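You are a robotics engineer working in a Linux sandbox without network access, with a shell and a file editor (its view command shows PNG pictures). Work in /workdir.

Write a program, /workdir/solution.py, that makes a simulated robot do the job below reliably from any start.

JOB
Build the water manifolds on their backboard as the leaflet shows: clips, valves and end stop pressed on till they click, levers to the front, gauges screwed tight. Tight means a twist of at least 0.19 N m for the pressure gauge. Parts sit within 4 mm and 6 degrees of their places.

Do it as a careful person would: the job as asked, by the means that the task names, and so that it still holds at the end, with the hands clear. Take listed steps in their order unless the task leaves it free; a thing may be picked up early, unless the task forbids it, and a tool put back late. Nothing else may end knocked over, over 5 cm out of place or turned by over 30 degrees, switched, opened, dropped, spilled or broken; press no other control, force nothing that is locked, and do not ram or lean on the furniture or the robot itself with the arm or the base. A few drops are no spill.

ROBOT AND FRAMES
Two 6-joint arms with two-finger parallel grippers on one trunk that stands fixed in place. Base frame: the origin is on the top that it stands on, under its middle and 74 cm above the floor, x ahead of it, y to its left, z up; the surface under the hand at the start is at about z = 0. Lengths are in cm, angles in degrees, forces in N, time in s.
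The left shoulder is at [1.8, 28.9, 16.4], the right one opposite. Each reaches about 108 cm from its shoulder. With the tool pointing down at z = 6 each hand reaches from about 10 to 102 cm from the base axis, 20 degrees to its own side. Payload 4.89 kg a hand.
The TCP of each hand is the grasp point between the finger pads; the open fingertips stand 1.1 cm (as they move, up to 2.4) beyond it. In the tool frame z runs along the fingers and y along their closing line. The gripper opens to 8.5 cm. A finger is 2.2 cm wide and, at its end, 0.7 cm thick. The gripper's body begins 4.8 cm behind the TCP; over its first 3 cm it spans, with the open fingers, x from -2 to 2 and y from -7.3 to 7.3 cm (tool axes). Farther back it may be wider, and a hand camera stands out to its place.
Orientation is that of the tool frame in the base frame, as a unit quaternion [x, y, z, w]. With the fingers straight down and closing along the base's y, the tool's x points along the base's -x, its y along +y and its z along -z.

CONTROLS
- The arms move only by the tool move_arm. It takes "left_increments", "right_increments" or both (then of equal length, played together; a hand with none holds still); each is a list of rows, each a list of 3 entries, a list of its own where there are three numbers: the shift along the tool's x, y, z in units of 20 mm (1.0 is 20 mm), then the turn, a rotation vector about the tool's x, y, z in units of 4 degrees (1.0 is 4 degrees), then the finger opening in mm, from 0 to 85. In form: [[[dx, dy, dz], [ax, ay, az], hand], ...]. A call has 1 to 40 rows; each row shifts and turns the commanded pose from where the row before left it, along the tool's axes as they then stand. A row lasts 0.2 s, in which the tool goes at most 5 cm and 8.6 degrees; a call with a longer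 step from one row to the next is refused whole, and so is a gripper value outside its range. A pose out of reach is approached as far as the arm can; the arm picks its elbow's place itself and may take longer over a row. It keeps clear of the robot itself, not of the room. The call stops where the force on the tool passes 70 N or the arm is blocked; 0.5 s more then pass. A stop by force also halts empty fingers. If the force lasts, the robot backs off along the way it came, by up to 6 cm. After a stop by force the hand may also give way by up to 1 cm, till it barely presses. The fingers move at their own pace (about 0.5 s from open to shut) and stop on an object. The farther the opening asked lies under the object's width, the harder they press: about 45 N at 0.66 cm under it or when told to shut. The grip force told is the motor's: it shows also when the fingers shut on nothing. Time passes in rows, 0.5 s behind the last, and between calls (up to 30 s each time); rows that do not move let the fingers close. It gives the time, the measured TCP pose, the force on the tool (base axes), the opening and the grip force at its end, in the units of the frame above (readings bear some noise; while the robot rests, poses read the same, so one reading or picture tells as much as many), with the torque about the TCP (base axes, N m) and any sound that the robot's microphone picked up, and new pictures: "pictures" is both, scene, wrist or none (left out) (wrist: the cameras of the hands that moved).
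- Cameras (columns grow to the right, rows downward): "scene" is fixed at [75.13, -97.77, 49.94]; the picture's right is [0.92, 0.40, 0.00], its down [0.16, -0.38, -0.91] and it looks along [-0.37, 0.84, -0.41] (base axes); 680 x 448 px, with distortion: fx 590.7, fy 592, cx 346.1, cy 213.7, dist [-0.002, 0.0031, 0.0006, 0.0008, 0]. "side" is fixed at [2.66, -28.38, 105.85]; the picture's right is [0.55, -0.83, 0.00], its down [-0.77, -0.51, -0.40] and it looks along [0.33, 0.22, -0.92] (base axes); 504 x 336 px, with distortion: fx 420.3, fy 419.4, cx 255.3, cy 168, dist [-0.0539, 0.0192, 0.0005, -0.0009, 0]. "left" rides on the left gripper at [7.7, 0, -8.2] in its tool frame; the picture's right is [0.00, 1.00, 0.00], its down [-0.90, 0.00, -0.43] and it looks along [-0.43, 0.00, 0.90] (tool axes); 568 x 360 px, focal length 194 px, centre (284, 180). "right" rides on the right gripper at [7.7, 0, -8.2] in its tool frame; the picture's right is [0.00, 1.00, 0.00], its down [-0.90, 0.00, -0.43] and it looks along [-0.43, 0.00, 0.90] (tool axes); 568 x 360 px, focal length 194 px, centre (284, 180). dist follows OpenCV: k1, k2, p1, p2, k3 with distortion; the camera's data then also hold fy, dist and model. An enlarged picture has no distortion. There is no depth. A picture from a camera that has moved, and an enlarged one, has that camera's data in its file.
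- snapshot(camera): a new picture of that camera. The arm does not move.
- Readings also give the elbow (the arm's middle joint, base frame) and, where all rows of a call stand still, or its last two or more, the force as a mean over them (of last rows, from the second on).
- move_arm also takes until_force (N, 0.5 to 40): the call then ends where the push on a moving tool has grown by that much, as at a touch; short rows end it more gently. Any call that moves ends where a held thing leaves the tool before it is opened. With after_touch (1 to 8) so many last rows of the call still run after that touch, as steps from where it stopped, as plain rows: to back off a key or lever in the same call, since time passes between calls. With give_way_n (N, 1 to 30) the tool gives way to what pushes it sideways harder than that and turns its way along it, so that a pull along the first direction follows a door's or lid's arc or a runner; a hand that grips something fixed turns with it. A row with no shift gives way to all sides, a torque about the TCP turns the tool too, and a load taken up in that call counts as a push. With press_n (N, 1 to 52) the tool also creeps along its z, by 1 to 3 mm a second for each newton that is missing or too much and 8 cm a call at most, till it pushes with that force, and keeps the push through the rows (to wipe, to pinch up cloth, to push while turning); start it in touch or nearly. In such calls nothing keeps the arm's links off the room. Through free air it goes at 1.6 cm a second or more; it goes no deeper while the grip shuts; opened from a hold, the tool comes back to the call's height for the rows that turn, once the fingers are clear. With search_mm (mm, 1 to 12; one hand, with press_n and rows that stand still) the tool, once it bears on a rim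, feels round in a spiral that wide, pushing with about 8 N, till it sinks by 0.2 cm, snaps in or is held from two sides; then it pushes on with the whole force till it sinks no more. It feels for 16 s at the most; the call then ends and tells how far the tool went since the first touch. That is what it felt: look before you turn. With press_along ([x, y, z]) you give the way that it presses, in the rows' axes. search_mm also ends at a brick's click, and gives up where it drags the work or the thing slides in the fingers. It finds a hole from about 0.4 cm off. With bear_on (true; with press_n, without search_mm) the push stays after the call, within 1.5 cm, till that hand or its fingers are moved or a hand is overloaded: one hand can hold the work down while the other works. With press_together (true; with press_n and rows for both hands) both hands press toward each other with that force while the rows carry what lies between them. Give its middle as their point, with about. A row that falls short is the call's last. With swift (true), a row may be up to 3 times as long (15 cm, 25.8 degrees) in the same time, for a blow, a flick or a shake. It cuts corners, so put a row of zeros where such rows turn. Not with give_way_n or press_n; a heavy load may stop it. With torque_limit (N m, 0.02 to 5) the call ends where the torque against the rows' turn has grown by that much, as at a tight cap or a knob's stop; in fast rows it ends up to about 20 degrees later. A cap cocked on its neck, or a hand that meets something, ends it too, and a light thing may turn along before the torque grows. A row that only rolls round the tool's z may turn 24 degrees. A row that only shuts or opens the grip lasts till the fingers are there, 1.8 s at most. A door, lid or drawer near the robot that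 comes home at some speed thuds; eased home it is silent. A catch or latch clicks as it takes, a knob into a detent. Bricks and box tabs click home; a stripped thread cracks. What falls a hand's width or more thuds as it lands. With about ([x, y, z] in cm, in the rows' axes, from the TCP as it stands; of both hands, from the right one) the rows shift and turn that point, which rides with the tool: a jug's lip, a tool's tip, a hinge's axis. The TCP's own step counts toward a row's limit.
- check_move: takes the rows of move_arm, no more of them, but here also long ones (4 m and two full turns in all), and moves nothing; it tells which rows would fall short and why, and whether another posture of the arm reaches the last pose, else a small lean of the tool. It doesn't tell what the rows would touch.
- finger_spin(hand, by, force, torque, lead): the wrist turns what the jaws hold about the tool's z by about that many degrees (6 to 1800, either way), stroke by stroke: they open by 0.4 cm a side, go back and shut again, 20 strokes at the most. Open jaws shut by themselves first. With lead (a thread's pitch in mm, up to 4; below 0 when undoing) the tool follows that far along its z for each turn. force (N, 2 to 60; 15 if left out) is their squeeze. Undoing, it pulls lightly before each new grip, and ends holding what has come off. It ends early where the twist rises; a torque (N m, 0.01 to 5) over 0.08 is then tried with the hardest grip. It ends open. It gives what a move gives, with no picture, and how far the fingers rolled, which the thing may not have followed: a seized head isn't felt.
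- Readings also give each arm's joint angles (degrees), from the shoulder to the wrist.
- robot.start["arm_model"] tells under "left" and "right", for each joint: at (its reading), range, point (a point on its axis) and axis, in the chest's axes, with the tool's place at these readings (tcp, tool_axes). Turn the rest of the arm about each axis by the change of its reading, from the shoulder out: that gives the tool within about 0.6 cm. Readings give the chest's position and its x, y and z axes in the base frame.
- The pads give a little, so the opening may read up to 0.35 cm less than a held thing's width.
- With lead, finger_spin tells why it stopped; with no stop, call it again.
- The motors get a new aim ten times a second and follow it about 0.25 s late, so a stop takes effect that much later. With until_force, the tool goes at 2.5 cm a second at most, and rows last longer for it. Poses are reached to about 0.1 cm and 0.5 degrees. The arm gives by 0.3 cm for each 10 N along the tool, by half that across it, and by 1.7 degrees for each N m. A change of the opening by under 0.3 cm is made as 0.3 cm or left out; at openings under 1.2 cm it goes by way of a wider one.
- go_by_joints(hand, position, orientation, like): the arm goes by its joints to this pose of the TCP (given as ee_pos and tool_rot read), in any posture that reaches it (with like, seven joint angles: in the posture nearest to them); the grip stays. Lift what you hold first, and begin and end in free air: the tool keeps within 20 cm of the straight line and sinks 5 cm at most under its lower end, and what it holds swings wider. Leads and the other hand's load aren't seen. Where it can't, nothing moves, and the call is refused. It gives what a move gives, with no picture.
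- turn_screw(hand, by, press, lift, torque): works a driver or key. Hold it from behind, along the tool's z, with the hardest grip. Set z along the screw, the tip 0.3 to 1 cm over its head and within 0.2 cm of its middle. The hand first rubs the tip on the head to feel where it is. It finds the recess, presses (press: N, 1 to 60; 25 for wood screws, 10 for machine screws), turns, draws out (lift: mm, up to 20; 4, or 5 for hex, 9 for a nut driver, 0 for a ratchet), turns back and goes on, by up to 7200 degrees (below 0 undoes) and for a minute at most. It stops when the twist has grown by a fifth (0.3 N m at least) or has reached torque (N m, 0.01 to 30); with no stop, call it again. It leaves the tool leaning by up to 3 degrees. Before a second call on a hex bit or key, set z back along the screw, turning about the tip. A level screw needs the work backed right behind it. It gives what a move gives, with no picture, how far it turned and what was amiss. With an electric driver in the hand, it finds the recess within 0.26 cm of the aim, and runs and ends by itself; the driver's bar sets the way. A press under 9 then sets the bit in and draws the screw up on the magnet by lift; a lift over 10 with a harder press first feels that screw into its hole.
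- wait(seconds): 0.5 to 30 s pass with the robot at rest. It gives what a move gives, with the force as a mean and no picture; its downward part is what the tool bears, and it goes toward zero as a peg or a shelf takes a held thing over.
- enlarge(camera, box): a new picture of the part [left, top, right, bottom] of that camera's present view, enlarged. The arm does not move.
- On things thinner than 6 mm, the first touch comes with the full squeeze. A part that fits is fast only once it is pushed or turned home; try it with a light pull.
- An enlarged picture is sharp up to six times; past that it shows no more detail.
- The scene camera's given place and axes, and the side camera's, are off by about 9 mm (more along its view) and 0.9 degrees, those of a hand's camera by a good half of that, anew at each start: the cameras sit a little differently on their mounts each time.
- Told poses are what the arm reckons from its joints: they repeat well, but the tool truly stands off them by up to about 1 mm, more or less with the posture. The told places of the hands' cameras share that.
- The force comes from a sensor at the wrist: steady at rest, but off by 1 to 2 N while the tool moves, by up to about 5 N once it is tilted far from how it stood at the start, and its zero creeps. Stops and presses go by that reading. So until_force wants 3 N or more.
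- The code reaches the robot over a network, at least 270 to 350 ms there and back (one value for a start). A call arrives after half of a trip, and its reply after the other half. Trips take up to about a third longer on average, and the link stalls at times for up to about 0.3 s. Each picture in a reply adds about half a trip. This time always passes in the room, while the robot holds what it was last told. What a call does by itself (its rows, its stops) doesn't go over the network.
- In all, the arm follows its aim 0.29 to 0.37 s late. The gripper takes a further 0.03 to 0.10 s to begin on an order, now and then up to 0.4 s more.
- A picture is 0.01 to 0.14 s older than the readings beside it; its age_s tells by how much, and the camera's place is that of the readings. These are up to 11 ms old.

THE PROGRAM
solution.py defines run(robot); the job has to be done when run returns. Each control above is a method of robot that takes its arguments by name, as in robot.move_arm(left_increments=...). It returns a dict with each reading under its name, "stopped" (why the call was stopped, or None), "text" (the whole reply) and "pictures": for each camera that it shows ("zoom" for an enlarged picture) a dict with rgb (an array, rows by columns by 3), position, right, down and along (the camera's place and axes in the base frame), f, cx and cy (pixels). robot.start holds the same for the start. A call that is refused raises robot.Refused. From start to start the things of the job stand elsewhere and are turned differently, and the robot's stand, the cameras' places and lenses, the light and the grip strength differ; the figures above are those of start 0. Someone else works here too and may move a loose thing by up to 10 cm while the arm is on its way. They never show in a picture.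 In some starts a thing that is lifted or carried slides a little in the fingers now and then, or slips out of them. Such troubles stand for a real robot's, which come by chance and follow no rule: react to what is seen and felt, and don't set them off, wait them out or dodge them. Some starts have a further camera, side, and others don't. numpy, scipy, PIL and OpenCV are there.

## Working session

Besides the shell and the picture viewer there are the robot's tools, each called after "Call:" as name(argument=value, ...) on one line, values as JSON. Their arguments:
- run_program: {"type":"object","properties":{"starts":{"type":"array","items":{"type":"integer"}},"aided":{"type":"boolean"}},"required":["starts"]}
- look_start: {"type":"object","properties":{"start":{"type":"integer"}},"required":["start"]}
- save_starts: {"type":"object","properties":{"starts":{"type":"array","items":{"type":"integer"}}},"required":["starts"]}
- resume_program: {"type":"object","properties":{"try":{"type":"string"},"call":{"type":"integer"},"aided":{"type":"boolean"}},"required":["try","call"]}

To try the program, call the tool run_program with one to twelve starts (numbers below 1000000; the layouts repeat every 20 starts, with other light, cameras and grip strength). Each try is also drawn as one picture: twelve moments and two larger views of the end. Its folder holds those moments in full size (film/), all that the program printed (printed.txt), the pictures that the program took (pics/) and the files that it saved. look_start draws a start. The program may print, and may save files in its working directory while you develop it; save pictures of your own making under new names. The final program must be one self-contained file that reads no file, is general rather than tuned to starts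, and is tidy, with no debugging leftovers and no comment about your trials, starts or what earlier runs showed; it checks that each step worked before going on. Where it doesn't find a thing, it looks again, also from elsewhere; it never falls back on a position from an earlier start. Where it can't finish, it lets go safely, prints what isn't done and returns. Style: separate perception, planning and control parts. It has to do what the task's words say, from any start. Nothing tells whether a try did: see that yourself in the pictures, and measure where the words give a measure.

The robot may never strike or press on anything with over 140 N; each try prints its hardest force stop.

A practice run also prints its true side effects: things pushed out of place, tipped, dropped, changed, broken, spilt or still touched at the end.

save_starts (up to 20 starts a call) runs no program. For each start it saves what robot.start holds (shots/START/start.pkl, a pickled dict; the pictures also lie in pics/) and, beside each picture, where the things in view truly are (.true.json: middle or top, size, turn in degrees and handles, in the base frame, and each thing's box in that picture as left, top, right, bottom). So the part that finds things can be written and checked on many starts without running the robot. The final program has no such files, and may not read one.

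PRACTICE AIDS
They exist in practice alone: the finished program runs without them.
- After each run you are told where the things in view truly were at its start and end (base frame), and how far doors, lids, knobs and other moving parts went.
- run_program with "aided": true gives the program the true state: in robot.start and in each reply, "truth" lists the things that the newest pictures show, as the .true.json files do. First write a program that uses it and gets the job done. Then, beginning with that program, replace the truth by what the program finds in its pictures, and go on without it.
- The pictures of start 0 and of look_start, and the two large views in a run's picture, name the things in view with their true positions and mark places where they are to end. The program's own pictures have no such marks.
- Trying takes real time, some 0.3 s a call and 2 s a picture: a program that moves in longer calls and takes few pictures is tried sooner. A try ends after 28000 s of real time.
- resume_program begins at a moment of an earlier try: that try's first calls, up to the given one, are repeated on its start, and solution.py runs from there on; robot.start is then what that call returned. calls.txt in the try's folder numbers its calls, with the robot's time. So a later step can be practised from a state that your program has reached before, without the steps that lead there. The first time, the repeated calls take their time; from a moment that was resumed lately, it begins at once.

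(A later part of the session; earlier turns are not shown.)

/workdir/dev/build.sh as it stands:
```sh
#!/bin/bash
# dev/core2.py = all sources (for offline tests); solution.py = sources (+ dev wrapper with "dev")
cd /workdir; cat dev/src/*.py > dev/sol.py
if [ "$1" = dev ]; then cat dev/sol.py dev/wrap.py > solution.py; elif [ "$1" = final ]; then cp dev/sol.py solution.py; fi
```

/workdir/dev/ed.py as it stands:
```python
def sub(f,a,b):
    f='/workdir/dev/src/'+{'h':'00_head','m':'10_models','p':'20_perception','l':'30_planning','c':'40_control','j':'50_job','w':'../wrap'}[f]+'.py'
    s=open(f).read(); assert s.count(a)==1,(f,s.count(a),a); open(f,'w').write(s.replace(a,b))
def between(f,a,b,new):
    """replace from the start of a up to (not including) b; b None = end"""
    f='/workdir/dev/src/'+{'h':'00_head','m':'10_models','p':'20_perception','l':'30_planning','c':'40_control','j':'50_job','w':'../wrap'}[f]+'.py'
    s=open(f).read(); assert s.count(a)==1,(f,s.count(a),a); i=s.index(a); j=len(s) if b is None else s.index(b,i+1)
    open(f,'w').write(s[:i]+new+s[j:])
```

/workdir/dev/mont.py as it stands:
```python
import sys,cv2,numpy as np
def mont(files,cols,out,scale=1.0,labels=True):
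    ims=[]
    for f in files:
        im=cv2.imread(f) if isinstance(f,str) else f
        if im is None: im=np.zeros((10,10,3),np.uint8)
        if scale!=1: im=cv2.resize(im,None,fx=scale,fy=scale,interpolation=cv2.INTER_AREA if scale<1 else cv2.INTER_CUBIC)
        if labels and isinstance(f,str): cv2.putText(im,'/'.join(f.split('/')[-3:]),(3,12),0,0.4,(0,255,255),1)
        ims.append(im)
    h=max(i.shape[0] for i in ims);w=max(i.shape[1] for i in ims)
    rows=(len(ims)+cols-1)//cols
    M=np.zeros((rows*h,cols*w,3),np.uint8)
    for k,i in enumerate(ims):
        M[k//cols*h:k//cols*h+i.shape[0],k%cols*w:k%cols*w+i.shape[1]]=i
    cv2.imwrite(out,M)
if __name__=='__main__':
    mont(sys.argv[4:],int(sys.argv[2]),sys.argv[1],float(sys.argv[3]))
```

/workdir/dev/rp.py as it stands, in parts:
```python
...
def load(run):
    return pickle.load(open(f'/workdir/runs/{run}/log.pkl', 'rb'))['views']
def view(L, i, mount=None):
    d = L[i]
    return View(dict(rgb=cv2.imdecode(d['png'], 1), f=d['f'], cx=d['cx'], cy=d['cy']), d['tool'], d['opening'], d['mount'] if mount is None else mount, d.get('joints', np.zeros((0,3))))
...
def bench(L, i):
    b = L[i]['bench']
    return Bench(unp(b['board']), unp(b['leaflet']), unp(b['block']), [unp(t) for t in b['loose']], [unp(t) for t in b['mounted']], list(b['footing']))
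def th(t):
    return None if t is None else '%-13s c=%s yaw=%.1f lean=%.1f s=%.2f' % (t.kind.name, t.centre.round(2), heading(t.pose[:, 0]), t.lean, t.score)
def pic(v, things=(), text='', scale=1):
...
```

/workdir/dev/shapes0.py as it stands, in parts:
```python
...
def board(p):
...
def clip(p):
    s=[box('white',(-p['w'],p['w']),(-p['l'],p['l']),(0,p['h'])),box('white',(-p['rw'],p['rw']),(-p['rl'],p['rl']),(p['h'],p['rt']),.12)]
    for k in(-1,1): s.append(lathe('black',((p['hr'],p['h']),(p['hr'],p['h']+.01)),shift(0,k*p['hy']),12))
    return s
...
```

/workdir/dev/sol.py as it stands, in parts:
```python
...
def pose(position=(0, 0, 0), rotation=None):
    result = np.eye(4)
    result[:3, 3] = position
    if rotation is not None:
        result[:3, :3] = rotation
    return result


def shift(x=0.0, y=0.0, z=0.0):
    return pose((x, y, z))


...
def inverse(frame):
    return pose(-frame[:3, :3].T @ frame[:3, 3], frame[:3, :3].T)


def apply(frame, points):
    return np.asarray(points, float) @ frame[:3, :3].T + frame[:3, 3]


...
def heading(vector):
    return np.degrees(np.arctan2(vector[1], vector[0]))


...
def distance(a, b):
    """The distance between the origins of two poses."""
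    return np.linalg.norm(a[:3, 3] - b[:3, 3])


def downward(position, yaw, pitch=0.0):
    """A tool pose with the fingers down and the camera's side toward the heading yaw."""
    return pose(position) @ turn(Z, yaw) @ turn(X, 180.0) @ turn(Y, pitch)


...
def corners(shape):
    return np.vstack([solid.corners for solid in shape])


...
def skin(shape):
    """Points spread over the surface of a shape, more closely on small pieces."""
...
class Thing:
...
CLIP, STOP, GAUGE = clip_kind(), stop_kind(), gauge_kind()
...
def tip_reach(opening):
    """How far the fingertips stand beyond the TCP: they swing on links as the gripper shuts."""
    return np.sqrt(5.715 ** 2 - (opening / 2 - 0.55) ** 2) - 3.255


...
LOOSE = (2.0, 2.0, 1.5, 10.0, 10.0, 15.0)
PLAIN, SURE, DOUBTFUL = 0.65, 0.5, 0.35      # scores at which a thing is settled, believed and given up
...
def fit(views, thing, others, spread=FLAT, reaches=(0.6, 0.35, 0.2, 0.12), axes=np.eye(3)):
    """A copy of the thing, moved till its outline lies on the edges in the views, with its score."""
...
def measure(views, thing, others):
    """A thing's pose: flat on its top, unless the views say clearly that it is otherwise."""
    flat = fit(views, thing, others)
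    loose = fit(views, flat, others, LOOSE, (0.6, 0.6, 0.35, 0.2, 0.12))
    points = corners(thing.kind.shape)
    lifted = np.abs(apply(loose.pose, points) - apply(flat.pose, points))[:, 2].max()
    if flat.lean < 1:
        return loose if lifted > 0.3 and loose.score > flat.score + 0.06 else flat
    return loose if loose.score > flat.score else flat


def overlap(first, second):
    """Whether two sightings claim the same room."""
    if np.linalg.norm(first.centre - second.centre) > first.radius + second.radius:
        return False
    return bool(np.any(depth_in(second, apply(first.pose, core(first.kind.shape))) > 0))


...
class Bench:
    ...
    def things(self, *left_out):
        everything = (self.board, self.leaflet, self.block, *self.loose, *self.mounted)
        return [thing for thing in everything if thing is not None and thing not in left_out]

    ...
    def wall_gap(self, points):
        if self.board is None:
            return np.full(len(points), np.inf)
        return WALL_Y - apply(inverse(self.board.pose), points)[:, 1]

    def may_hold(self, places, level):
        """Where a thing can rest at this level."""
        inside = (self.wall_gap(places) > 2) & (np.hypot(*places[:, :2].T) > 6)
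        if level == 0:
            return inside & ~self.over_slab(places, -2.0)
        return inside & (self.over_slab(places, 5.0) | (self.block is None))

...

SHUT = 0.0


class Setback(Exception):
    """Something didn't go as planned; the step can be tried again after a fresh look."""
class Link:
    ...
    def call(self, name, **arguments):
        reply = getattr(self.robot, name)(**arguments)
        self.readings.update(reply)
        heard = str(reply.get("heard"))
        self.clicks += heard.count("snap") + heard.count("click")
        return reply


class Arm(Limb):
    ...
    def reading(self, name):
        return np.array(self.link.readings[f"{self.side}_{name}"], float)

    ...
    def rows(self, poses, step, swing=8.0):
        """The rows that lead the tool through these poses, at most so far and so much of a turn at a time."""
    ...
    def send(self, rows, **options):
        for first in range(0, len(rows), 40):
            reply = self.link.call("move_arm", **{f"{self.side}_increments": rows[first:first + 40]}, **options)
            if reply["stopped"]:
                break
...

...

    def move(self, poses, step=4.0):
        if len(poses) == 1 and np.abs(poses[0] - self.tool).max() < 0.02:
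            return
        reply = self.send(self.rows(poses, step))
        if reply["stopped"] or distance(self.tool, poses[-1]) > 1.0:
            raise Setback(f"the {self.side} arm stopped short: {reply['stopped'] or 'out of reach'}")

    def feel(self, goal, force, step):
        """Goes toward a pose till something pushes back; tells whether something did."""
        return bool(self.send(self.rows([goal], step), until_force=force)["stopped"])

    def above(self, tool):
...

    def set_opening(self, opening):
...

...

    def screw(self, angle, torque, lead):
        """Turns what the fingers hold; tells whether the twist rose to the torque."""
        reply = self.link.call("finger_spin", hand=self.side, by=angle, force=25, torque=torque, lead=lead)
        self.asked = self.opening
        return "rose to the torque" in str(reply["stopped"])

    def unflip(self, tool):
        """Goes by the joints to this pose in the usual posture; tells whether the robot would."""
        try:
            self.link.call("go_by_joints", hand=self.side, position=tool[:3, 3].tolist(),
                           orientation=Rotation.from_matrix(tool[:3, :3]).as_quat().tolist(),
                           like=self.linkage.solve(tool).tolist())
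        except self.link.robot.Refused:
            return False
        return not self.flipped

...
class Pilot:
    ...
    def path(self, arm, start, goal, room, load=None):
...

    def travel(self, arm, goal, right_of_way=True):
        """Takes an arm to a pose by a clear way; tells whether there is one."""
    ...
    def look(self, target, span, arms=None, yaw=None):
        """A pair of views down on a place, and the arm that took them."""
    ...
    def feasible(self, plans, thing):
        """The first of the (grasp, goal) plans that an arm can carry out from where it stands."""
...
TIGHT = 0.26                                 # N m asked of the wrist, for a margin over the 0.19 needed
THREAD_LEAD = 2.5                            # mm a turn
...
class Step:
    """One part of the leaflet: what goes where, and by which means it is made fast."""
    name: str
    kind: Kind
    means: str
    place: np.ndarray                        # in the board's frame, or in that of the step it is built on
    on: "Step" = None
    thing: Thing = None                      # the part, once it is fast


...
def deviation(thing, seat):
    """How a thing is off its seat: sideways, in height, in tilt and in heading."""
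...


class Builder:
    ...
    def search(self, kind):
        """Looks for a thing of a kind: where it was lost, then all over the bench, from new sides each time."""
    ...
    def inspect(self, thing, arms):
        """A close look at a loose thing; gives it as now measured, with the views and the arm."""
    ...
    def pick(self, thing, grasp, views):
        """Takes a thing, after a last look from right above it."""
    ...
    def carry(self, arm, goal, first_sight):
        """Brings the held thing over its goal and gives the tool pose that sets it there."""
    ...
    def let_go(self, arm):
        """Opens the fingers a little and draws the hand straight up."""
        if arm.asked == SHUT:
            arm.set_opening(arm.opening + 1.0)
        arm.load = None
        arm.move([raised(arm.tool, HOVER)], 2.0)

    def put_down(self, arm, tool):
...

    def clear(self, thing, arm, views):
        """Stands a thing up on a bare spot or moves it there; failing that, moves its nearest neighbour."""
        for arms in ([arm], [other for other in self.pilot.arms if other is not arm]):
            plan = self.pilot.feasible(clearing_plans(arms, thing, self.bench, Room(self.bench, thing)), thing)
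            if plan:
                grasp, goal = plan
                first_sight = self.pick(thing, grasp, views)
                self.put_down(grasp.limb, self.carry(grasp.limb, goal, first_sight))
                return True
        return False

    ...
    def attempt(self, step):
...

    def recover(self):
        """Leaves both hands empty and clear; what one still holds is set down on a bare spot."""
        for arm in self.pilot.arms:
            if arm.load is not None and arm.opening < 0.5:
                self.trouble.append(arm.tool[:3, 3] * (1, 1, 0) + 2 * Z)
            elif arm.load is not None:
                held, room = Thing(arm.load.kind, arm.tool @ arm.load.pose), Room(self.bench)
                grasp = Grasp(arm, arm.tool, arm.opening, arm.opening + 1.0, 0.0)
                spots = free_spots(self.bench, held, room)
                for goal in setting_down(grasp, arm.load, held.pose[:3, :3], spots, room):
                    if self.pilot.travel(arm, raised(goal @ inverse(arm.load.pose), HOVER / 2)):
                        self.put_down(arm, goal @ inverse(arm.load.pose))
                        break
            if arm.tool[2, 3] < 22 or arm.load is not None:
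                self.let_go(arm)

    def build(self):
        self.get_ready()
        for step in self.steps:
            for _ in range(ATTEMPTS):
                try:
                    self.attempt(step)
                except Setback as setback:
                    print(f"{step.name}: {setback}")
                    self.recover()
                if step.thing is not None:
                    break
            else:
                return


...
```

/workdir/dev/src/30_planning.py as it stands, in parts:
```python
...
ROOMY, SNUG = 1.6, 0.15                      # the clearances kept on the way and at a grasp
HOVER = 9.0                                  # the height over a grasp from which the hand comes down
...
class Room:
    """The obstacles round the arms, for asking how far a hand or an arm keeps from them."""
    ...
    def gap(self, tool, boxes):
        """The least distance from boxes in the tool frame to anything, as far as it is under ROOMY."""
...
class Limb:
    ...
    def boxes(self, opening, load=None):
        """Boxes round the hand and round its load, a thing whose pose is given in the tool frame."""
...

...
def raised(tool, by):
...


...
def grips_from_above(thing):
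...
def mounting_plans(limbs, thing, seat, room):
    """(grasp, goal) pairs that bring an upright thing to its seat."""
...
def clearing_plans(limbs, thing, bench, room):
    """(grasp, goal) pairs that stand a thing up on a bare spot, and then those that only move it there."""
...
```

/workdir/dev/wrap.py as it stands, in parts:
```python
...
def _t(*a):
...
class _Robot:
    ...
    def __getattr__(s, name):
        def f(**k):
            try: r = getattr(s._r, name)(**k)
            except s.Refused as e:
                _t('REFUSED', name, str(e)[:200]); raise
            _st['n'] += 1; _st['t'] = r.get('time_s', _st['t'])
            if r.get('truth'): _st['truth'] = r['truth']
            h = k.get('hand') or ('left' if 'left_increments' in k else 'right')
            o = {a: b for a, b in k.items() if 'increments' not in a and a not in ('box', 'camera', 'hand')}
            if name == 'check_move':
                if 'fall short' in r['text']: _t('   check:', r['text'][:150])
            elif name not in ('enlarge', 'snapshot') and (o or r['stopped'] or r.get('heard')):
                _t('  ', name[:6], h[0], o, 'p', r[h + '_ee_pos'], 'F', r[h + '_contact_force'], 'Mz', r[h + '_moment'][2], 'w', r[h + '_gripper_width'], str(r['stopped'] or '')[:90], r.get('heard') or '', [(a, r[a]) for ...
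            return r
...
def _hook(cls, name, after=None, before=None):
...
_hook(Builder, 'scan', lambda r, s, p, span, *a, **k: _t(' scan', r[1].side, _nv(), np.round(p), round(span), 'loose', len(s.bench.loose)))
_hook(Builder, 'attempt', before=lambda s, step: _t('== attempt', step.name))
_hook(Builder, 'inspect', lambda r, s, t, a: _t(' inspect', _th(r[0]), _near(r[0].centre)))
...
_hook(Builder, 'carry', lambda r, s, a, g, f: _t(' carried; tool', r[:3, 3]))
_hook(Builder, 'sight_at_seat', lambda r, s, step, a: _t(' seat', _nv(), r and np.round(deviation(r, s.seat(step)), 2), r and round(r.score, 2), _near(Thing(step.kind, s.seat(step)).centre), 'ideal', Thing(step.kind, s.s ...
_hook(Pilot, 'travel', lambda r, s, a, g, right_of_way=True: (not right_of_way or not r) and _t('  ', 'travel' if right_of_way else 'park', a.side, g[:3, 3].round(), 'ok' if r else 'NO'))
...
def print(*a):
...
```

```bash
cd /workdir && grep -v known runs/013_start0/trace.txt | cut -c1-230 | sed -n '/attempt cold/,$p' | head -64
```

```text
[144 235s] == attempt cold manifold
[147 246s]    park right [ -1. -67.  64.] ok
[155 254s]  scan left v32 [ 18. -25.   3.] 47 loose 11
[155 254s]  inspect cold manifold c=[ 17.7  -24.79   2.75] yaw=-40.9 lean=0.0 s=0.67 [('cold m', [17.7, -24.8, 2.8], -41.0, 0)]
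[162 269s]    move_a l {'until_force': 7} p [17.45, -24.55, 3.46] F [0.1, -0.1, 1.1] Mz 0.01 w 4.25   
[164 271s]   held v34 d [ 0.02  0.03 -0.03] rot [ 0.  -0.4 -0. ] s 0.84 nominal [ 17.7  -24.8    2.71] -40.9 [('cold m', [17.7, -24.8, 2.8], -41.0, 0)]
[164 271s]  picked v34 left w 2.80/2.80 open 4.2 cost 0.0 hdg 139 tilt 0 [('cold m', [17.7, -24.8, 2.8], -41.0, 0)]
[169 279s]   held v35 d [ 0.01  0.03 -0.03] rot [-0.1 -0.7 -0. ] s 0.78 nominal [ 34.69 -13.14  10.14] -45.0 [('cold m', [34.6, -13.1, 10.2], -45.0, 0)]
[169 279s]  carried; tool [ 34.47 -12.9    6.36]
[171 286s]    move_a l {'until_force': 8} p [34.4, -12.87, 6.3] F [0.0, 0.3, -1.8] Mz 0.0 w 2.8 stopped in row 20 (left hand): the force on the tool changed by as much as was asked; the   
[182 300s]  seat v37 [0.12 0.02 0.22 0.15] 0.64 [('cold m', [34.6, -13.1, 5.7], -45.0, 0)] ideal [ 34.72 -13.14   5.65]
[182 300s] == attempt left clip
[185 307s]    park left [32. 27. 54.] ok
[195 324s]  scan right v39 [ 49. -30.   1.] 34 loose 10
[195 324s]  inspect clip c=[ 49.23 -29.75   1.11] yaw=126.9 lean=3.1 s=0.74 [('saddle', [49.2, -29.8, 1.1], -53.0, 0)]
[202 338s]    move_a r {'until_force': 7} p [49.17, -29.73, 3.07] F [0.7, -0.4, 0.1] Mz 0.0 w 6.33   
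[204 340s]   held v41 d [-0.07  0.01  0.04] rot [-0.  -0.3 -0.1] s 0.69 nominal [ 49.19 -29.76   1.12] 126.9 [('saddle', [49.2, -29.8, 1.1], -53.0, 0)]
[204 340s]  picked v41 right w 5.00/4.90 open 6.3 cost 2.7 hdg 127 tilt 3 [('saddle', [49.2, -29.8, 1.1], -53.0, 0)]
[209 348s]   held v42 d [-0.08  0.    0.04] rot [-0.1 -0.5 -0.3] s 0.84 nominal [28.96 -1.48 11.64] 135.0 [('saddle', [29.0, -1.5, 11.6], -45.0, 3)]
[209 348s]  carried; tool [29.02 -1.45  9.05]
[211 355s]    move_a r {'until_force': 6} p [29.06, -1.44, 9.26] F [0.7, -0.7, 1.4] Mz 0.01 w 5.0 stopped in row 19 (right hand): the force on the tool changed by as much as was asked; the  
[212 358s]    move_a r {'press_n': 22} p [29.08, -1.41, 9.17] F [-4.2, -4.4, 21.8] Mz 0.0 w 5.0   
[213 360s]    move_a r {'press_n': 36} p [29.0, -1.43, 9.05] F [-8.8, -9.1, 36.5] Mz 0.0 w 5.0  snap 
[215 365s] PRINT left clip: the right arm stopped short: out of reach
[216 367s] == attempt left clip
[226 379s]  scan right v44 [ 67. -24.   1.] 34 loose 10
[226 379s]  inspect clip c=[ 67.36 -24.04   1.1 ] yaw=151.2 lean=0.0 s=0.78 [('saddle', [67.3, -24.0, 1.1], -29.0, 0)]
[233 395s]    move_a r {'until_force': 7} p [67.31, -24.0, 3.43] F [0.3, -0.1, 0.5] Mz 0.0 w 2.75   
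[235 396s]   held v46 d [ 0.01  0.03 -0.  ] rot [-0.   0.2 -0. ] s 0.91 nominal [ 67.31 -24.01   1.12] 151.5 [('saddle', [67.3, -24.0, 1.1], -29.0, 0)]
[235 396s]  picked v46 right w 1.27/1.35 open 2.8 cost 0.1 hdg -119 tilt 0 [('saddle', [67.3, -24.0, 1.1], -29.0, 0)]
[240 407s]   held v47 d [ 0.07  0.03 -0.03] rot [-0.   0.1 -0.1] s 0.80 nominal [28.97 -1.45 11.61] 135.0 [('saddle', [29.0, -1.5, 11.6], -45.0, 0)]
[240 407s]  carried; tool [28.99 -1.4   9.42]
[242 410s]    move_a r {'until_force': 6} p [29.03, -1.41, 11.68] F [1.8, 0.3, 1.2] Mz 0.01 w 1.27 stopped in row 3 (right hand): the force on the tool changed by as much as was asked; the   
[243 428s]    move_a r {'press_n': 20, 'search_mm': 4} p [29.07, -1.31, 11.66] F [-1.6, -2.4, 8.1] Mz 0.01 w 1.27   
[244 430s]    move_a r {'press_n': 22} p [29.13, -1.29, 11.61] F [-3.2, -1.4, 19.1] Mz 0.06 w 1.27   
[245 433s]    move_a r {'press_n': 36} p [29.14, -1.27, 11.59] F [-3.2, -6.3, 34.5] Mz 0.01 w 1.27   
[246 436s]    move_a r {'press_n': 50} p [29.19, -1.24, 11.52] F [-7.3, -6.6, 48.1] Mz 0.0 w 1.27   
[248 439s] PRINT left clip: the right arm stopped short: out of reach
[249 441s] == attempt left clip
[258 452s]  scan right v49 [ 70. -12.   1.] 34 loose 9
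[258 452s] PRINT left clip: the clip isn't where it was
[258 452s] == attempt left clip
[265 459s]  scan right v51 [ 70. -12.   1.] 36 loose 8
[273 468s]  scan right v53 [ 70. -12.   1.] 56 loose 8
[280 481s]    park left [19. 19. 64.] ok
[284 484s]  scan right v55 [14. 13.  2.] 52 loose 8
[292 497s]  scan right v57 [ 25. -24.   2.] 52 loose 8
[300 507s]  scan right v59 [ 53. -43.   2.] 52 loose 8
[308 517s]  scan right v61 [ 68. -31.   2.] 52 loose 9
[316 530s]  scan right v63 [ 68. -14.   1.] 34 loose 9
[316 530s] PRINT left clip: the clip isn't where it was
[316 530s] == attempt left clip
[324 542s]  scan right v65 [ 68. -14.   1.] 36 loose 8
[332 557s]  scan right v67 [ 68. -14.   1.] 56 loose 8
[340 575s]  scan left v69 [14. 13.  2.] 52 loose 8
[347 592s]    park right [ 24. -24.  64.] ok
[351 595s]  scan left v71 [ 25. -24.   2.] 52 loose 8
[354 605s]    park left [32. 27. 54.] ok
[362 615s]  scan right v73 [ 53. -43.   2.] 52 loose 8
[370 624s]  scan right v75 [ 68. -31.   2.] 52 loose 8
[378 635s]  scan left v77 [ 39. -11.   2.] 52 loose 8
[381 648s]    park left [32. 27. 54.] ok
[391 668s]  scan right v79 [ 5. -8.  2.] 52 loose 8
[391 668s]    travel right [-3. 22. 26.] NO
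```

```bash
cd /workdir && python - <<'EOF'
import sys; sys.path.insert(0,'/workdir/dev')
from rp import *
L=load('013_start0')
b=bench(L,48); b2=bench(L,62)
for t in b.loose+b2.loose:
    if t.kind is CLIP: print(th(t))
mont([pic(view(L,i),bench(L,j).things(),str(i)) for i,j in ((43,48),(60,62),(41,41),(42,42))],2,'/workdir/dev/m.png')
EOF
cat > solution.py <<'EOF'
def run(robot):
    def p(t,r): print(t,r['right_ee_pos'],r['right_contact_force'],r['right_gripper_width'],r.get('heard'),r['stopped'])
    z=lambda w,dz=0:[[0,0,dz],[0,0,0],w]
    r=robot.move_arm(right_increments=[z(0)]*8,press_n=36); p('press',r); print(r['text'][:600])
    p('wait',robot.wait(seconds=1))
    p('still',robot.move_arm(right_increments=[z(0)]*2))
    p('up.2',robot.move_arm(right_increments=[z(0,-.1)]))
    p('up.2',robot.move_arm(right_increments=[z(0,-.1)]))
    p('open',robot.move_arm(right_increments=[z(60)]*2))
    p('up3',robot.move_arm(right_increments=[z(60,-1.5)]))
EOF
```

```text
clip          c=[ 70.32 -11.75   1.11] yaw=133.2 lean=0.0 s=0.58
clip          c=[ 68.17 -13.73   1.11] yaw=-46.8 lean=0.0 s=0.50
```

Call:
resume_program(try="013_start0", call=212)

```text
start 0: the program ran to its end; ended at 370 s after 7 calls; force stops 0; side effects: none; picture: runs/014_start0/film.png
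truly, at the start (base frame, cm): hot manifold middle [28.6, -19.3, 2.8], turned -53.0 degrees; cold manifold middle [17.7, -24.8, 2.8], turned -41.0 degrees; saddle clip middle [49.2, -29.8, 1.1], turned -53.0 degrees; saddle clip middle [67.3, -24.0, 1.1], turned -29.0 degrees; ball valve middle [14.1, 11.2, 6.0], turned -24.0 degrees; ball valve middle [22.0, 14.3, 6.0], turned -24.0 degrees; ball valve middle [18.9, 22.2, 6.0], turned -24.0 degrees; ball valve middle [19.6, 8.8, 6.0], turned -24.0 degrees; ball valve middle [24.4, 19.8, 6.0], turned -24.0 degrees; end stop middle [16.7, 17.1, 3.3], turned -24.0 degrees; pressure gauge middle [52.0, -44.4, 2.1], turned -71.0 degrees; pressure gauge middle [74.7, -37.7, 2.1], turned -164.0 degrees; manifold leaflet middle [56.1, 2.2, 13.3], turned -47.0 degrees; valve block middle [19.4, 15.9, 1.4], turned -24.0 degrees
truly, at the end (base frame, cm): hot manifold middle [40.7, -7.1, 5.7], turned -45.0 degrees; cold manifold middle [34.6, -13.1, 5.7], turned -45.0 degrees; saddle clip middle [29.0, -1.4, 7.1], turned -45.0 degrees; saddle clip middle [67.3, -24.0, 1.1], turned -29.0 degrees; ball valve middle [14.1, 11.2, 6.0], turned -24.0 degrees; ball valve middle [22.0, 14.3, 6.0], turned -24.0 degrees; ball valve middle [18.9, 22.2, 6.0], turned -24.0 degrees; ball valve middle [19.6, 8.8, 6.0], turned -24.0 degrees; ball valve middle [24.4, 19.8, 6.0], turned -24.0 degrees; end stop middle [16.7, 17.1, 3.3], turned -24.0 degrees; pressure gauge middle [52.0, -44.4, 2.1], turned -71.0 degrees; pressure gauge middle [74.7, -37.7, 2.1], turned -164.0 degrees; valve block middle [19.4, 15.9, 1.4], turned -24.0 degrees; manifold leaflet middle [56.1, 2.2, 13.3], turned -47.0 degrees
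press [29.02, -1.42, 9.05] [-8.5, -8.9, 36.1] 5.0 snap None
time_s: 360.5
left_ee_pos: [32.03, 27.0, 53.98]
left_tool_rot: [0.26, 0.966, 0.0, 0.002]
left_contact_force: [-0.8, 0.0, 1.3]
left_mean force: [-0.68, 0.11, 0.9]
left_moment: [0.01, -0.13, 0.0]
left_gripper_width: 8.53
left_grip_force: 0.0
left_joint angles: [3.4, -21.4, 0.0, 76.9, 55.6, 89.9, -26.8]
left_elbow: [-9.51, 42.2, 56.0]
right_ee_pos: [29.02, -1.42, 9.05]
right_tool_rot: [0.383, 0.924, -0.002, -0.001]
right_contact_force: [-8.5, -8.9, 36.1]
right_mean force: [-7.89, -7.84, 33.94]
right_moment: [-0.23, 0.32, 0.04]
right_gripper_width: 5.0
right_grip_force: 44.7
right_joint angles: [4
wait [29.02, -1.42, 9.04] [-8.7, -9.3, 36.3] 5.0 None None
still [29.02, -1.42, 9.04] [-8.2, -9.0, 36.0] 5.0 None None
up.2 [29.02, -1.43, 9.03] [-4.0, -5.9, 25.9] 5.0 None None
up.2 [29.02, -1.43, 9.01] [-6.4, -6.6, 26.5] 5.0 None None
open [29.0, -1.42, 8.99] [0.5, 0.0, 0.4] 5.95 None None
up3 [29.03, -1.42, 11.2] [0.3, 0.0, -0.1] 5.95 None None
```

View /workdir/dev/m.png

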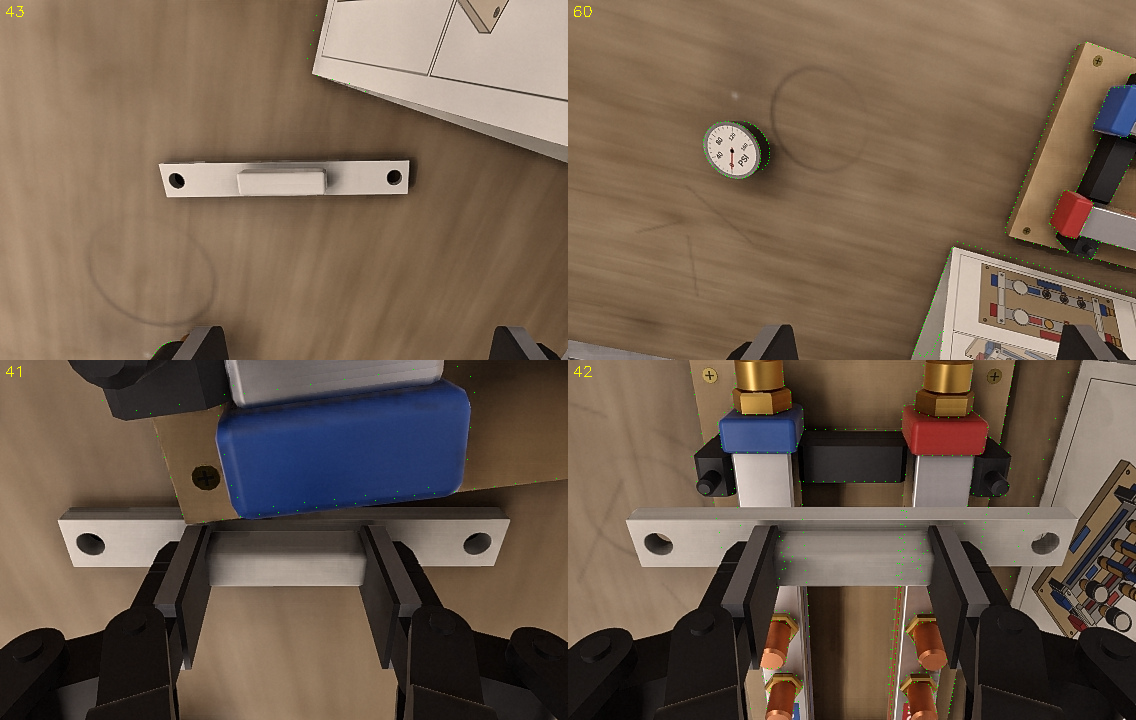

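```bash
cd /workdir && python - <<'EOF'
import sys; sys.path.insert(0,'dev')
from ed import *
sub('p','return loose if lifted > 0.3 and','return loose if lifted > 0.6 and')
sub('p','''        inside = (self.wall_gap(places) > 2) & (np.hypot(*places[:, :2].T) > 6)
''','''        tent = np.all(np.abs(apply(inverse(self.leaflet.pose), places)[:, :2] - (0, 1)) < (22, 11), axis=1)
        inside = (self.wall_gap(places) > 2) & (np.hypot(*places[:, :2].T) > 6) & ~tent
''')
between('c','''    def move(self, poses, step=4.0):''','''    def feel(''','''    def move(self, poses, step=4.0):
        if len(poses) == 1 and np.abs(poses[0] - self.tool).max() < 0.02:
            return
        reply = self.send(self.rows(poses, step))
        if not reply["stopped"] and distance(self.tool, poses[-1]) > 0.3:
            reply = self.send(self.rows(poses[-1:], 1.0))
        if reply["stopped"] or distance(self.tool, poses[-1]) > 1.0:
            raise Setback(f"the {self.side} arm stopped short: {reply['stopped'] or 'out of reach'}")

''')
sub('c','''    def screw(self, angle''','''    def ease_off(self):
        """Takes back most of a downward push, without pulling."""
        push = self.reading("contact_force")[2] - 5
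        if push > 3:
            self.send(self.rows([raised(self.tool, GIVE * push)], 1.0))

    def screw(self, angle''')
sub('c','SHUT = 0.0\n','SHUT = 0.0\nGIVE = 0.03                                  # cm by which the arm yields to each newton along the tool\n')
sub('j','''        if arm.asked == SHUT:
            arm.set_opening(arm.opening + 1.0)''','''        arm.ease_off()
        if arm.asked == SHUT and arm.opening > 0.5:
            arm.set_opening(arm.opening + 1.0)''')
sub('j','''    thing: Thing = None                      # the part, once it is fast
''','''    delivered: bool = False                  # a part has been brought to the place
    fastened: bool = False                   # it has clicked, or taken the full push or twist
    thing: Thing = None                      # the part, once it is seen to sit home
''')
between('j','''    def clear(self, thing, arm, views):''','''    def recover(self):''','''    def choose(self, plans, thing, first=None):
        """A feasible one of the plans(arms, room) for a thing, by the given arm if it can."""
        room, arms = Room(self.bench, thing), self.pilot.arms
        groups = [arms] if first is None else [[arm] for arm in sorted(arms, key=lambda arm: arm is not first)]
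        return next(filter(None, (self.pilot.feasible(plans(group, room), thing) for group in groups)), None)

    def clear(self, thing, arm, views):
        """Stands a thing up on a bare spot, or moves it there; tells whether there was a way."""
        plan = self.choose(lambda arms, room: clearing_plans(arms, thing, self.bench, room), thing, arm)
        if plan is not None:
            grasp, goal = plan
            first_sight = self.pick(thing, grasp, views)
            self.put_down(grasp.limb, self.carry(grasp.limb, goal, first_sight))
        return plan is not None

    def clear_one_of(self, things):
        for thing in things:
            if thing in self.bench.loose:
                thing, views, arm = self.inspect(thing, None)
                if self.clear(thing, arm, views):
                    return True
        return False

    # ---- making fast

    def lay(self, arm, tool):
        arm.move([raised(tool, 3.4)], 1.5)
        arm.feel(raised(tool, -0.5), 8, 0.2)
        if arm.above(tool) > 0.35:
            arm.press(12, search_mm=4)
        return True

    def press(self, arm, tool):
        clicks, mouth = self.link.clicks, 1.2 if arm.load.kind is CLIP else 1.9
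        arm.move([raised(tool, mouth + 0.8)], 1.5)
        arm.feel(raised(tool, -0.2), 6, 0.12)
        if arm.above(tool) > mouth + 0.4:
            raise Setback("something is in the way")
        if arm.above(tool) > mouth - 0.25:
            arm.press(20, search_mm=4)
        for force in (22, 36, 50):
            if arm.above(tool) < (0.15 if self.link.clicks > clicks else -0.5):
                break
            arm.press(force)
        return self.link.clicks > clicks

    def screw(self, arm, tool):
        arm.move([raised(tool, 2.2)], 1.5)
        arm.feel(tool, 4, 0.12)
        return arm.screw(TIGHT, THREAD_LEAD)

    def reach_over(self, thing, tools, opening):
        """Brings a hand over the easiest of these poses round a mounted thing; gives the arm and the pose."""
        room = Room(self.bench, thing)
        options = [(arm.effort(tool, room), arm, tool) for arm in self.pilot.arms for tool in tools
                   if room.gap(raised(tool, -1.0), arm.boxes(opening)) > SNUG]
        for effort, arm, tool in sorted(options, key=lambda option: option[0] + 0.01 * distance(option[1].tool, option[2])):
            if np.isfinite(effort) and self.pilot.travel(arm, raised(tool, HOVER / 2)):
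                arm.set_opening(opening)
                return arm, tool
        raise Setback(f"no hand gets over the {thing.kind.name}")

    def push_home(self, thing):
        """Presses on a part's top with the shut fingertips, as hard as a push fit can need."""
        top = apply(thing.pose, (0, 0, corners(thing.kind.shape)[:, 2].max() + tip_reach(SHUT)))
        yaws = heading(self.bench.board.pose[:, 0]) + np.arange(0, 360, 90)
        arm, tool = self.reach_over(thing, [downward(top, yaw) for yaw in yaws], SHUT)
        arm.feel(raised(tool, -1.0), 6, 0.2)
        for force in (30, 51):
            arm.press(force)
        self.let_go(arm)
        return True

    def tighten(self, thing):
        tools, (width, *_), _ = zip(*grips_from_above(thing))
        arm, tool = self.reach_over(thing, tools, width + 1.2)
        tight = not arm.feel(tool, 7, 0.4) and arm.screw(TIGHT, THREAD_LEAD)
        self.let_go(arm)
        return tight

    # ---- the steps

    def seat(self, step):
        return (self.bench.board.pose if step.on is None else step.on.thing.pose) @ step.place

    def sight_at_seat(self, step):
        """The part of a step as it now sits on or near its seat; None if it isn't there."""
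        seat = self.seat(step)
        ideal = Thing(step.kind, seat)
        arms = sorted(self.pilot.arms, key=lambda arm: distance(arm.tool, seat))
        views, _ = self.pilot.look(ideal.centre, 20 + 1.5 * ideal.radius, arms[:1], heading(-self.bench.board.pose[:, 1]))
        self.bench.loose = [thing for thing in self.bench.loose if not overlap(thing, ideal) or thing.kind is not step.kind]
        others = self.bench.things(step.thing)
        sights = [fit(views, Thing(step.kind, raised(seat, z)), others, LOOSE, (0.5, 0.3, 0.2, 0.12))
                  for z in (0.0, 0.9, 1.8)]
        best = max(sights, key=lambda thing: thing.score)
        return best if best.score > DOUBTFUL else None

    def deliver(self, step):
        """Fetches a step's part and fits it; or, where something stands in the way of that, removes the hindrance."""
        bench, seat = self.bench, self.seat(step)
        if not any(thing.kind is step.kind for thing in bench.loose):
            self.search(step.kind)
        thing = min((thing for thing in bench.loose if thing.kind is step.kind),
                    key=lambda thing: np.linalg.norm(thing.centre - seat[:3, 3]) + 100 * (thing.lean > 25))
        squatters = [other for other in bench.loose if other is not thing
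                     and any(overlap(Thing(step.kind, raised(seat, z)), other) for z in (0, 2, 4))]
        if self.clear_one_of(squatters):
            return
        rough = self.choose(lambda arms, room: mounting_plans(arms, thing, seat, room), thing)
        thing, views, arm = self.inspect(thing, [rough[0].limb] if rough else None)
        plan = self.choose(lambda arms, room: mounting_plans(arms, thing, seat, room), thing, arm)
        if plan is None:
            if not self.clear(thing, arm, views) and not self.clear_one_of(neighbours(bench, thing, seat)):
                raise Setback(f"the {thing.kind.name} can't be taken as it lies")
            return
        grasp, goal = plan
        first_sight = self.pick(thing, grasp, views)
        tool = self.carry(grasp.limb, goal, first_sight)
        self.trouble.append(seat[:3, 3])
        step.delivered, step.fastened = True, False
        step.fastened = getattr(self, step.means)(grasp.limb, tool)
        self.let_go(grasp.limb)

    def confirm(self, step):
        """Checks by eye that a part sits home, and makes it fast if it only stands in its place."""
        seat = self.seat(step)
        for last in (False, False, True):
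            thing = self.sight_at_seat(step)
            if thing is None:
                step.delivered = False
                raise Setback("it isn't on its seat")
            aside, height, tilt, twist = deviation(thing, seat)
            lined_up = aside < 0.35 and tilt < 6 and twist < 5.5
            if lined_up and abs(height) < 0.3 and step.fastened:
                if step.means == "lay":
                    seat = seat @ shift(x=np.clip((inverse(seat) @ thing.pose)[0, 3], -0.25, 0.25))
                step.thing = Thing(step.kind, seat)
                self.bench.mounted.append(step.thing)
                return
            self.bench.loose.append(thing)
            if last or step.means == "lay" or not lined_up:
                step.delivered = False
                raise Setback(f"it sits {aside:.1f} cm aside, {height:.1f} cm high and {max(tilt, twist):.0f} degrees off")
            step.fastened = self.push_home(thing) if step.means == "press" else self.tighten(thing)

''')
sub('j','''                    self.attempt(step)
''','''                    if not step.delivered:
                        self.deliver(step)
                    if step.delivered:
                        self.confirm(step)
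''')
between('c','''    def screw(self, angle''','''    def unflip(''','''    def screw(self, torque, lead):
        """Turns what the fingers hold till it is tight; tells whether the twist rose to the torque."""
        for _ in range(4):
            reply = self.link.call("finger_spin", hand=self.side, by=900, force=25, torque=torque, lead=lead)
            self.asked = self.opening
            if "rose to the torque" in str(reply["stopped"]):
                return True
        return False

''')
s=open('dev/src/30_planning.py').read()
s+='''

def neighbours(bench, thing, seat):
    """The other loose things that stand close enough to a thing or to its seat to hinder a hand, nearest first."""
    def apart(other):
        return cdist(apply(other.pose, skin(other.kind.shape)), [thing.centre, seat[:3, 3]]).min()

    return sorted((other for other in bench.loose if other is not thing and apart(other) < 8), key=apart)
'''
open('dev/src/30_planning.py','w').write(s)
sub('w',"_hook(Builder, 'attempt',","_hook(Builder, 'deliver',")
sub('w',"lambda r, s, step, a: _t(' seat'","lambda r, s, step: _t(' seat'")
sub('w',"'p', r[h + '_ee_pos'], 'F', r[h + '_contact_force'], 'Mz', r[h + '_moment'][2], 'w', r[h + '_gripper_width'], str(r['stopped'] or '')[:90]","'p', r[h + '_ee_pos'], 'F', r[h + '_contact_force'], 'Mz', r[h + '_moment'][2], 'w', r[h + '_gripper_width'], str(r['stopped'] or '').replace('the force on the tool changed by as much as was asked; the ', 'touch ')[:(22 if o.get('until_force') else 130)]")
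EOF
dev/build.sh dev
```

```text
(no output)
```

Call:
run_program(starts=[0], aided=true)

```text
start 0: the program ran to its end; ended at 1336 s after 864 calls; force stops 0; side effects: none; picture: runs/015_start0/film.png
truly, at the start (base frame, cm): hot manifold middle [28.6, -19.3, 2.8], turned -53.0 degrees; cold manifold middle [17.7, -24.8, 2.8], turned -41.0 degrees; saddle clip middle [49.2, -29.8, 1.1], turned -53.0 degrees; saddle clip middle [67.3, -24.0, 1.1], turned -29.0 degrees; ball valve middle [14.1, 11.2, 6.0], turned -24.0 degrees; ball valve middle [22.0, 14.3, 6.0], turned -24.0 degrees; ball valve middle [18.9, 22.2, 6.0], turned -24.0 degrees; ball valve middle [19.6, 8.8, 6.0], turned -24.0 degrees; ball valve middle [24.4, 19.8, 6.0], turned -24.0 degrees; end stop middle [16.7, 17.1, 3.3], turned -24.0 degrees; pressure gauge middle [52.0, -44.4, 2.1], turned -71.0 degrees; pressure gauge middle [74.7, -37.7, 2.1], turned -164.0 degrees; manifold leaflet middle [56.1, 2.2, 13.3], turned -47.0 degrees; valve block middle [19.4, 15.9, 1.4], turned -24.0 degrees
truly, at the end (base frame, cm): hot manifold middle [40.6, -7.0, 5.7], turned -45.0 degrees; cold manifold middle [34.8, -13.2, 5.7], turned -45.0 degrees; saddle clip middle [29.0, -1.4, 7.1], turned -44.0 degrees; saddle clip middle [48.1, -20.5, 7.1], turned -45.0 degrees; ball valve middle [14.1, 11.2, 6.0], turned -24.0 degrees; ball valve middle [22.0, 14.3, 6.0], turned -24.0 degrees; ball valve middle [18.9, 22.2, 6.0], turned -24.0 degrees; ball valve middle [34.8, -1.8, 10.7], turned -45.0 degrees; ball valve middle [38.3, -5.3, 10.7], turned -45.0 degrees; end stop middle [42.1, -8.6, 8.0], turned -148.0 degrees; pressure gauge middle [52.0, -44.4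, 2.1], turned -71.0 degrees; pressure gauge middle [74.7, -37.7, 2.1], turned -164.0 degrees; manifold leaflet middle [56.1, 2.2, 13.3], turned -47.0 degrees; valve block middle [19.4, 15.9, 1.4], turned -24.0 degrees
not done: end stop on outlet 3, blue valve on outlet 1, blue | setbacks 6
cpu 112s views 173
```

```bash
cd /workdir && R=$(ls -d runs/* | tail -1); grep -v -e known -e inspect $R/trace.txt | cut -c1-200 | sed -n '/attempt right clip/,$p' | head -70
```

```text
[229 384s] == attempt right clip
[239 399s]  scan right v46 [ 67. -24.   1.] 34 loose 9
[246 413s]    move_a r {'until_force': 7} p [67.4, -23.99, 3.35] F [0.7, -0.3, 0.5] Mz 0.01 w 2.75   
[248 415s]   held v48 d [-0.02  0.04  0.04] rot [ 0.   0.  -0.1] s 0.91 nominal [ 67.37 -24.05   1.13] 151.1 [('saddle', [67.4, -24.1, 1.1], -29.0, 0)]
[248 415s]  picked v48 right w 1.27/1.35 open 2.8 cost 0.1 hdg -119 tilt 0 [('saddle', [67.4, -24.1, 1.1], -29.0, 0)]
[253 422s]   held v49 d [0.02 0.04 0.02] rot [ 0.  -0.  -0.1] s 0.89 nominal [ 48.16 -20.5   11.65] 135.2 [('saddle', [48.2, -20.5, 11.6], -45.0, 0)]
[253 422s]  carried; tool [ 48.14 -20.45   9.34]
[255 429s]    move_a r {'until_force': 6} p [48.17, -20.43, 9.56] F [0.6, -0.4, 0.4] Mz 0.0 w 1.27 stopped in row 19 (rig  
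[256 431s]    move_a r {'press_n': 22} p [48.13, -20.47, 9.4] F [-4.4, -1.5, 19.5] Mz 0.05 w 1.27  snap 
[269 446s]  seat v51 [0.03 0.1  1.96 0.25] 0.95 [('saddle', [48.1, -20.5, 7.1], -45.0, 0)] ideal [ 48.1  -20.49   7.1 ]
[269 446s] == attempt red valve on outlet 1
[278 456s]  scan right v53 [20.  9.  6.] 30 loose 8
[285 469s]    move_a r {'until_force': 7} p [19.79, 9.23, 10.42] F [0.7, -0.5, 0.1] Mz 0.0 w 2.92   
[287 470s]   held v55 d [ 0.09  0.03 -0.16] rot [ 0.1 -0.8  0.1] s 0.84 nominal [19.59  8.83  6.01] -23.4 [('ball v', [19.6, 8.8, 6.0], -24.0, 0)]
[287 470s]  picked v55 right w 1.52/1.55 open 3.0 cost 0.0 hdg -113 tilt 0 [('ball v', [19.6, 8.8, 6.0], -24.0, 0)]
[292 477s]   held v56 d [ 0.12  0.04 -0.21] rot [-0.1 -0.9 -0.6] s 0.79 nominal [34.83 -1.86 15.19] -44.8 [('ball v', [34.8, -1.9, 15.2], -45.0, 0)]
[292 477s]  carried; tool [35.14 -1.57 15.12]
[294 483s]    move_a r {'until_force': 6} p [35.18, -1.53, 16.3] F [0.1, -0.3, 0.2] Mz 0.0 w 1.52 stopped in row 16 (rig  
[295 485s]    move_a r {'press_n': 22} p [35.2, -1.48, 15.55] F [0.0, -1.7, 19.8] Mz -0.01 w 1.52   
[296 488s]    move_a r {'press_n': 36} p [35.26, -1.43, 14.67] F [0.0, -3.0, 30.5] Mz 0.0 w 1.52  snap 
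[309 502s]  seat v58 [0.09 0.09 0.23 1.16] 0.81 [('ball v', [34.9, -1.8, 10.7], -45.0, 0)] ideal [34.83 -1.88 10.71]
[309 502s] == attempt red valve on outlet 2
[317 513s]    park left [19. 19. 64.] ok
[321 516s]  scan right v60 [24. 20.  6.] 30 loose 7
[328 528s]    move_a r {'until_force': 7} p [24.54, 20.34, 10.36] F [1.0, -0.3, 0.4] Mz 0.0 w 3.0   
[330 530s]   held v62 d [ 0.02  0.03 -0.06] rot [ 0.1 -0.6 -0. ] s 0.82 nominal [24.32 19.85  6.02] -23.5 [('ball v', [24.3, 19.8, 6.0], -24.0, 0)]
[330 530s]  picked v62 right w 1.52/1.55 open 3.0 cost 0.0 hdg -114 tilt 0 [('ball v', [24.3, 19.8, 6.0], -24.0, 0)]
[335 539s]   held v63 d [ 0.06  0.04 -0.14] rot [-0.  -1.  -0.5] s 0.78 nominal [38.39 -5.42 15.17] -45.1 [('ball v', [38.4, -5.4, 15.2], -45.0, 0)]
[335 539s]  carried; tool [38.74 -5.04 15.06]
[337 545s]    move_a r {'until_force': 6} p [38.75, -5.04, 16.26] F [1.1, -0.7, -1.4] Mz -0.01 w 1.52 stopped in row 17 (rig  
[338 548s]    move_a r {'press_n': 22} p [38.78, -4.99, 15.56] F [0.0, -1.2, 19.8] Mz -0.01 w 1.52   
[339 550s]    move_a r {'press_n': 36} p [38.86, -4.94, 14.72] F [-1.2, -0.6, 30.3] Mz 0.0 w 1.52  snap 
[352 566s]  seat v65 [0.04 0.1  0.95 0.52] 0.81 [('ball v', [38.4, -5.4, 10.7], -45.0, 1)] ideal [38.37 -5.41 10.71]
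[352 566s] == attempt end stop on outlet 3
[360 577s]    park left [21. 16. 54.] ok
[365 581s]  scan right v67 [17. 17.  3.] 27 loose 6
[372 595s]    move_a r {'until_force': 7} p [16.74, 17.21, 5.18] F [0.1, -0.3, 0.8] Mz -0.01 w 3.92   
[374 597s]   held v69 d [-0.39  0.04  0.38] rot [ 0.1  2.5 -2.1] s 0.86 nominal [16.73 17.23  3.28] -11.7 [('end st', [16.8, 17.1, 3.3], -24.0, 0)]
[374 597s]  picked v69 right w 2.48/2.50 open 3.9 cost 0.0 hdg -71 tilt 0 [('end st', [16.8, 17.1, 3.3], -24.0, 0)]
[379 608s]   held v70 d [-0.54  0.06  0.54] rot [ 0.1  7.  -2.5] s 0.90 nominal [42.18 -8.64 12.45] -135.0 [('end st', [42.1, -8.6, 12.5], -147.0, 0)]
[379 608s]  carried; tool [41.87 -8.55  9.99]
[381 616s]    move_a r {'until_force': 6} p [41.98, -8.55, 10.13] F [1.0, 0.1, -0.6] Mz 0.0 w 2.48 stopped in row 25 (rig  
[382 618s]    move_a r {'press_n': 22} p [42.06, -8.55, 9.82] F [-0.8, -1.0, 20.0] Mz 0.09 w 2.48  snap 
[395 634s]  seat v72 [0.34 0.11 9.27 0.  ] 0.89 [('end st', [42.1, -8.6, 8.0], -148.0, 0)] ideal [42.22 -8.63  8.  ]
[395 634s] PRINT end stop on outlet 3: it sits 0.3 cm aside, 0.1 cm high and 9 degrees off
[396 637s] == attempt end stop on outlet 3
[399 643s]    park right [ 42. -42.  42.] ok
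[408 653s]  scan left v74 [42. -9.  8.] 27 loose 5
[408 653s] PRINT end stop on outlet 3: the end stop isn't where it was
[409 656s] == attempt end stop on outlet 3
[412 663s]    park left [32. 27. 54.] ok
[420 672s]  scan right v76 [42. -9.  8.] 36 loose 5
[428 680s]  scan right v78 [42. -9.  8.] 56 loose 5
[435 692s]    park left [21. 16. 54.] ok
[439 695s]  scan right v80 [19. 16.  1.] 36 loose 5
[442 700s]    park left [19. 19. 64.] ok
[450 708s]  scan right v82 [14. 13.  2.] 52 loose 5
[458 719s]  scan right v84 [ 25. -24.   2.] 52 loose 5
[466 728s]  scan right v86 [ 53. -43.   2.] 52 loose 5
[474 738s]  scan right v88 [ 68. -31.   2.] 52 loose 5
[482 748s]  scan right v90 [ 39. -11.   2.] 52 loose 5
[491 761s]  scan right v92 [ 5. -8.  2.] 52 loose 5
[491 761s]    travel right [-5. 26. 26.] NO
[491 761s]    travel right [ 8. 23. 26.] NO
[491 761s]    travel right [-4. 23. 26.] NO
[491 761s]    travel right [ 5. 21. 26.] NO
[491 761s]    travel right [-5. 25. 34.] NO
[491 761s]    travel right [ 7. 22. 34.] NO
[491 761s]    travel right [-4. 22. 34.] NO
[499 775s]  scan left v94 [ 2. 26.  2.] 52 loose 5
```

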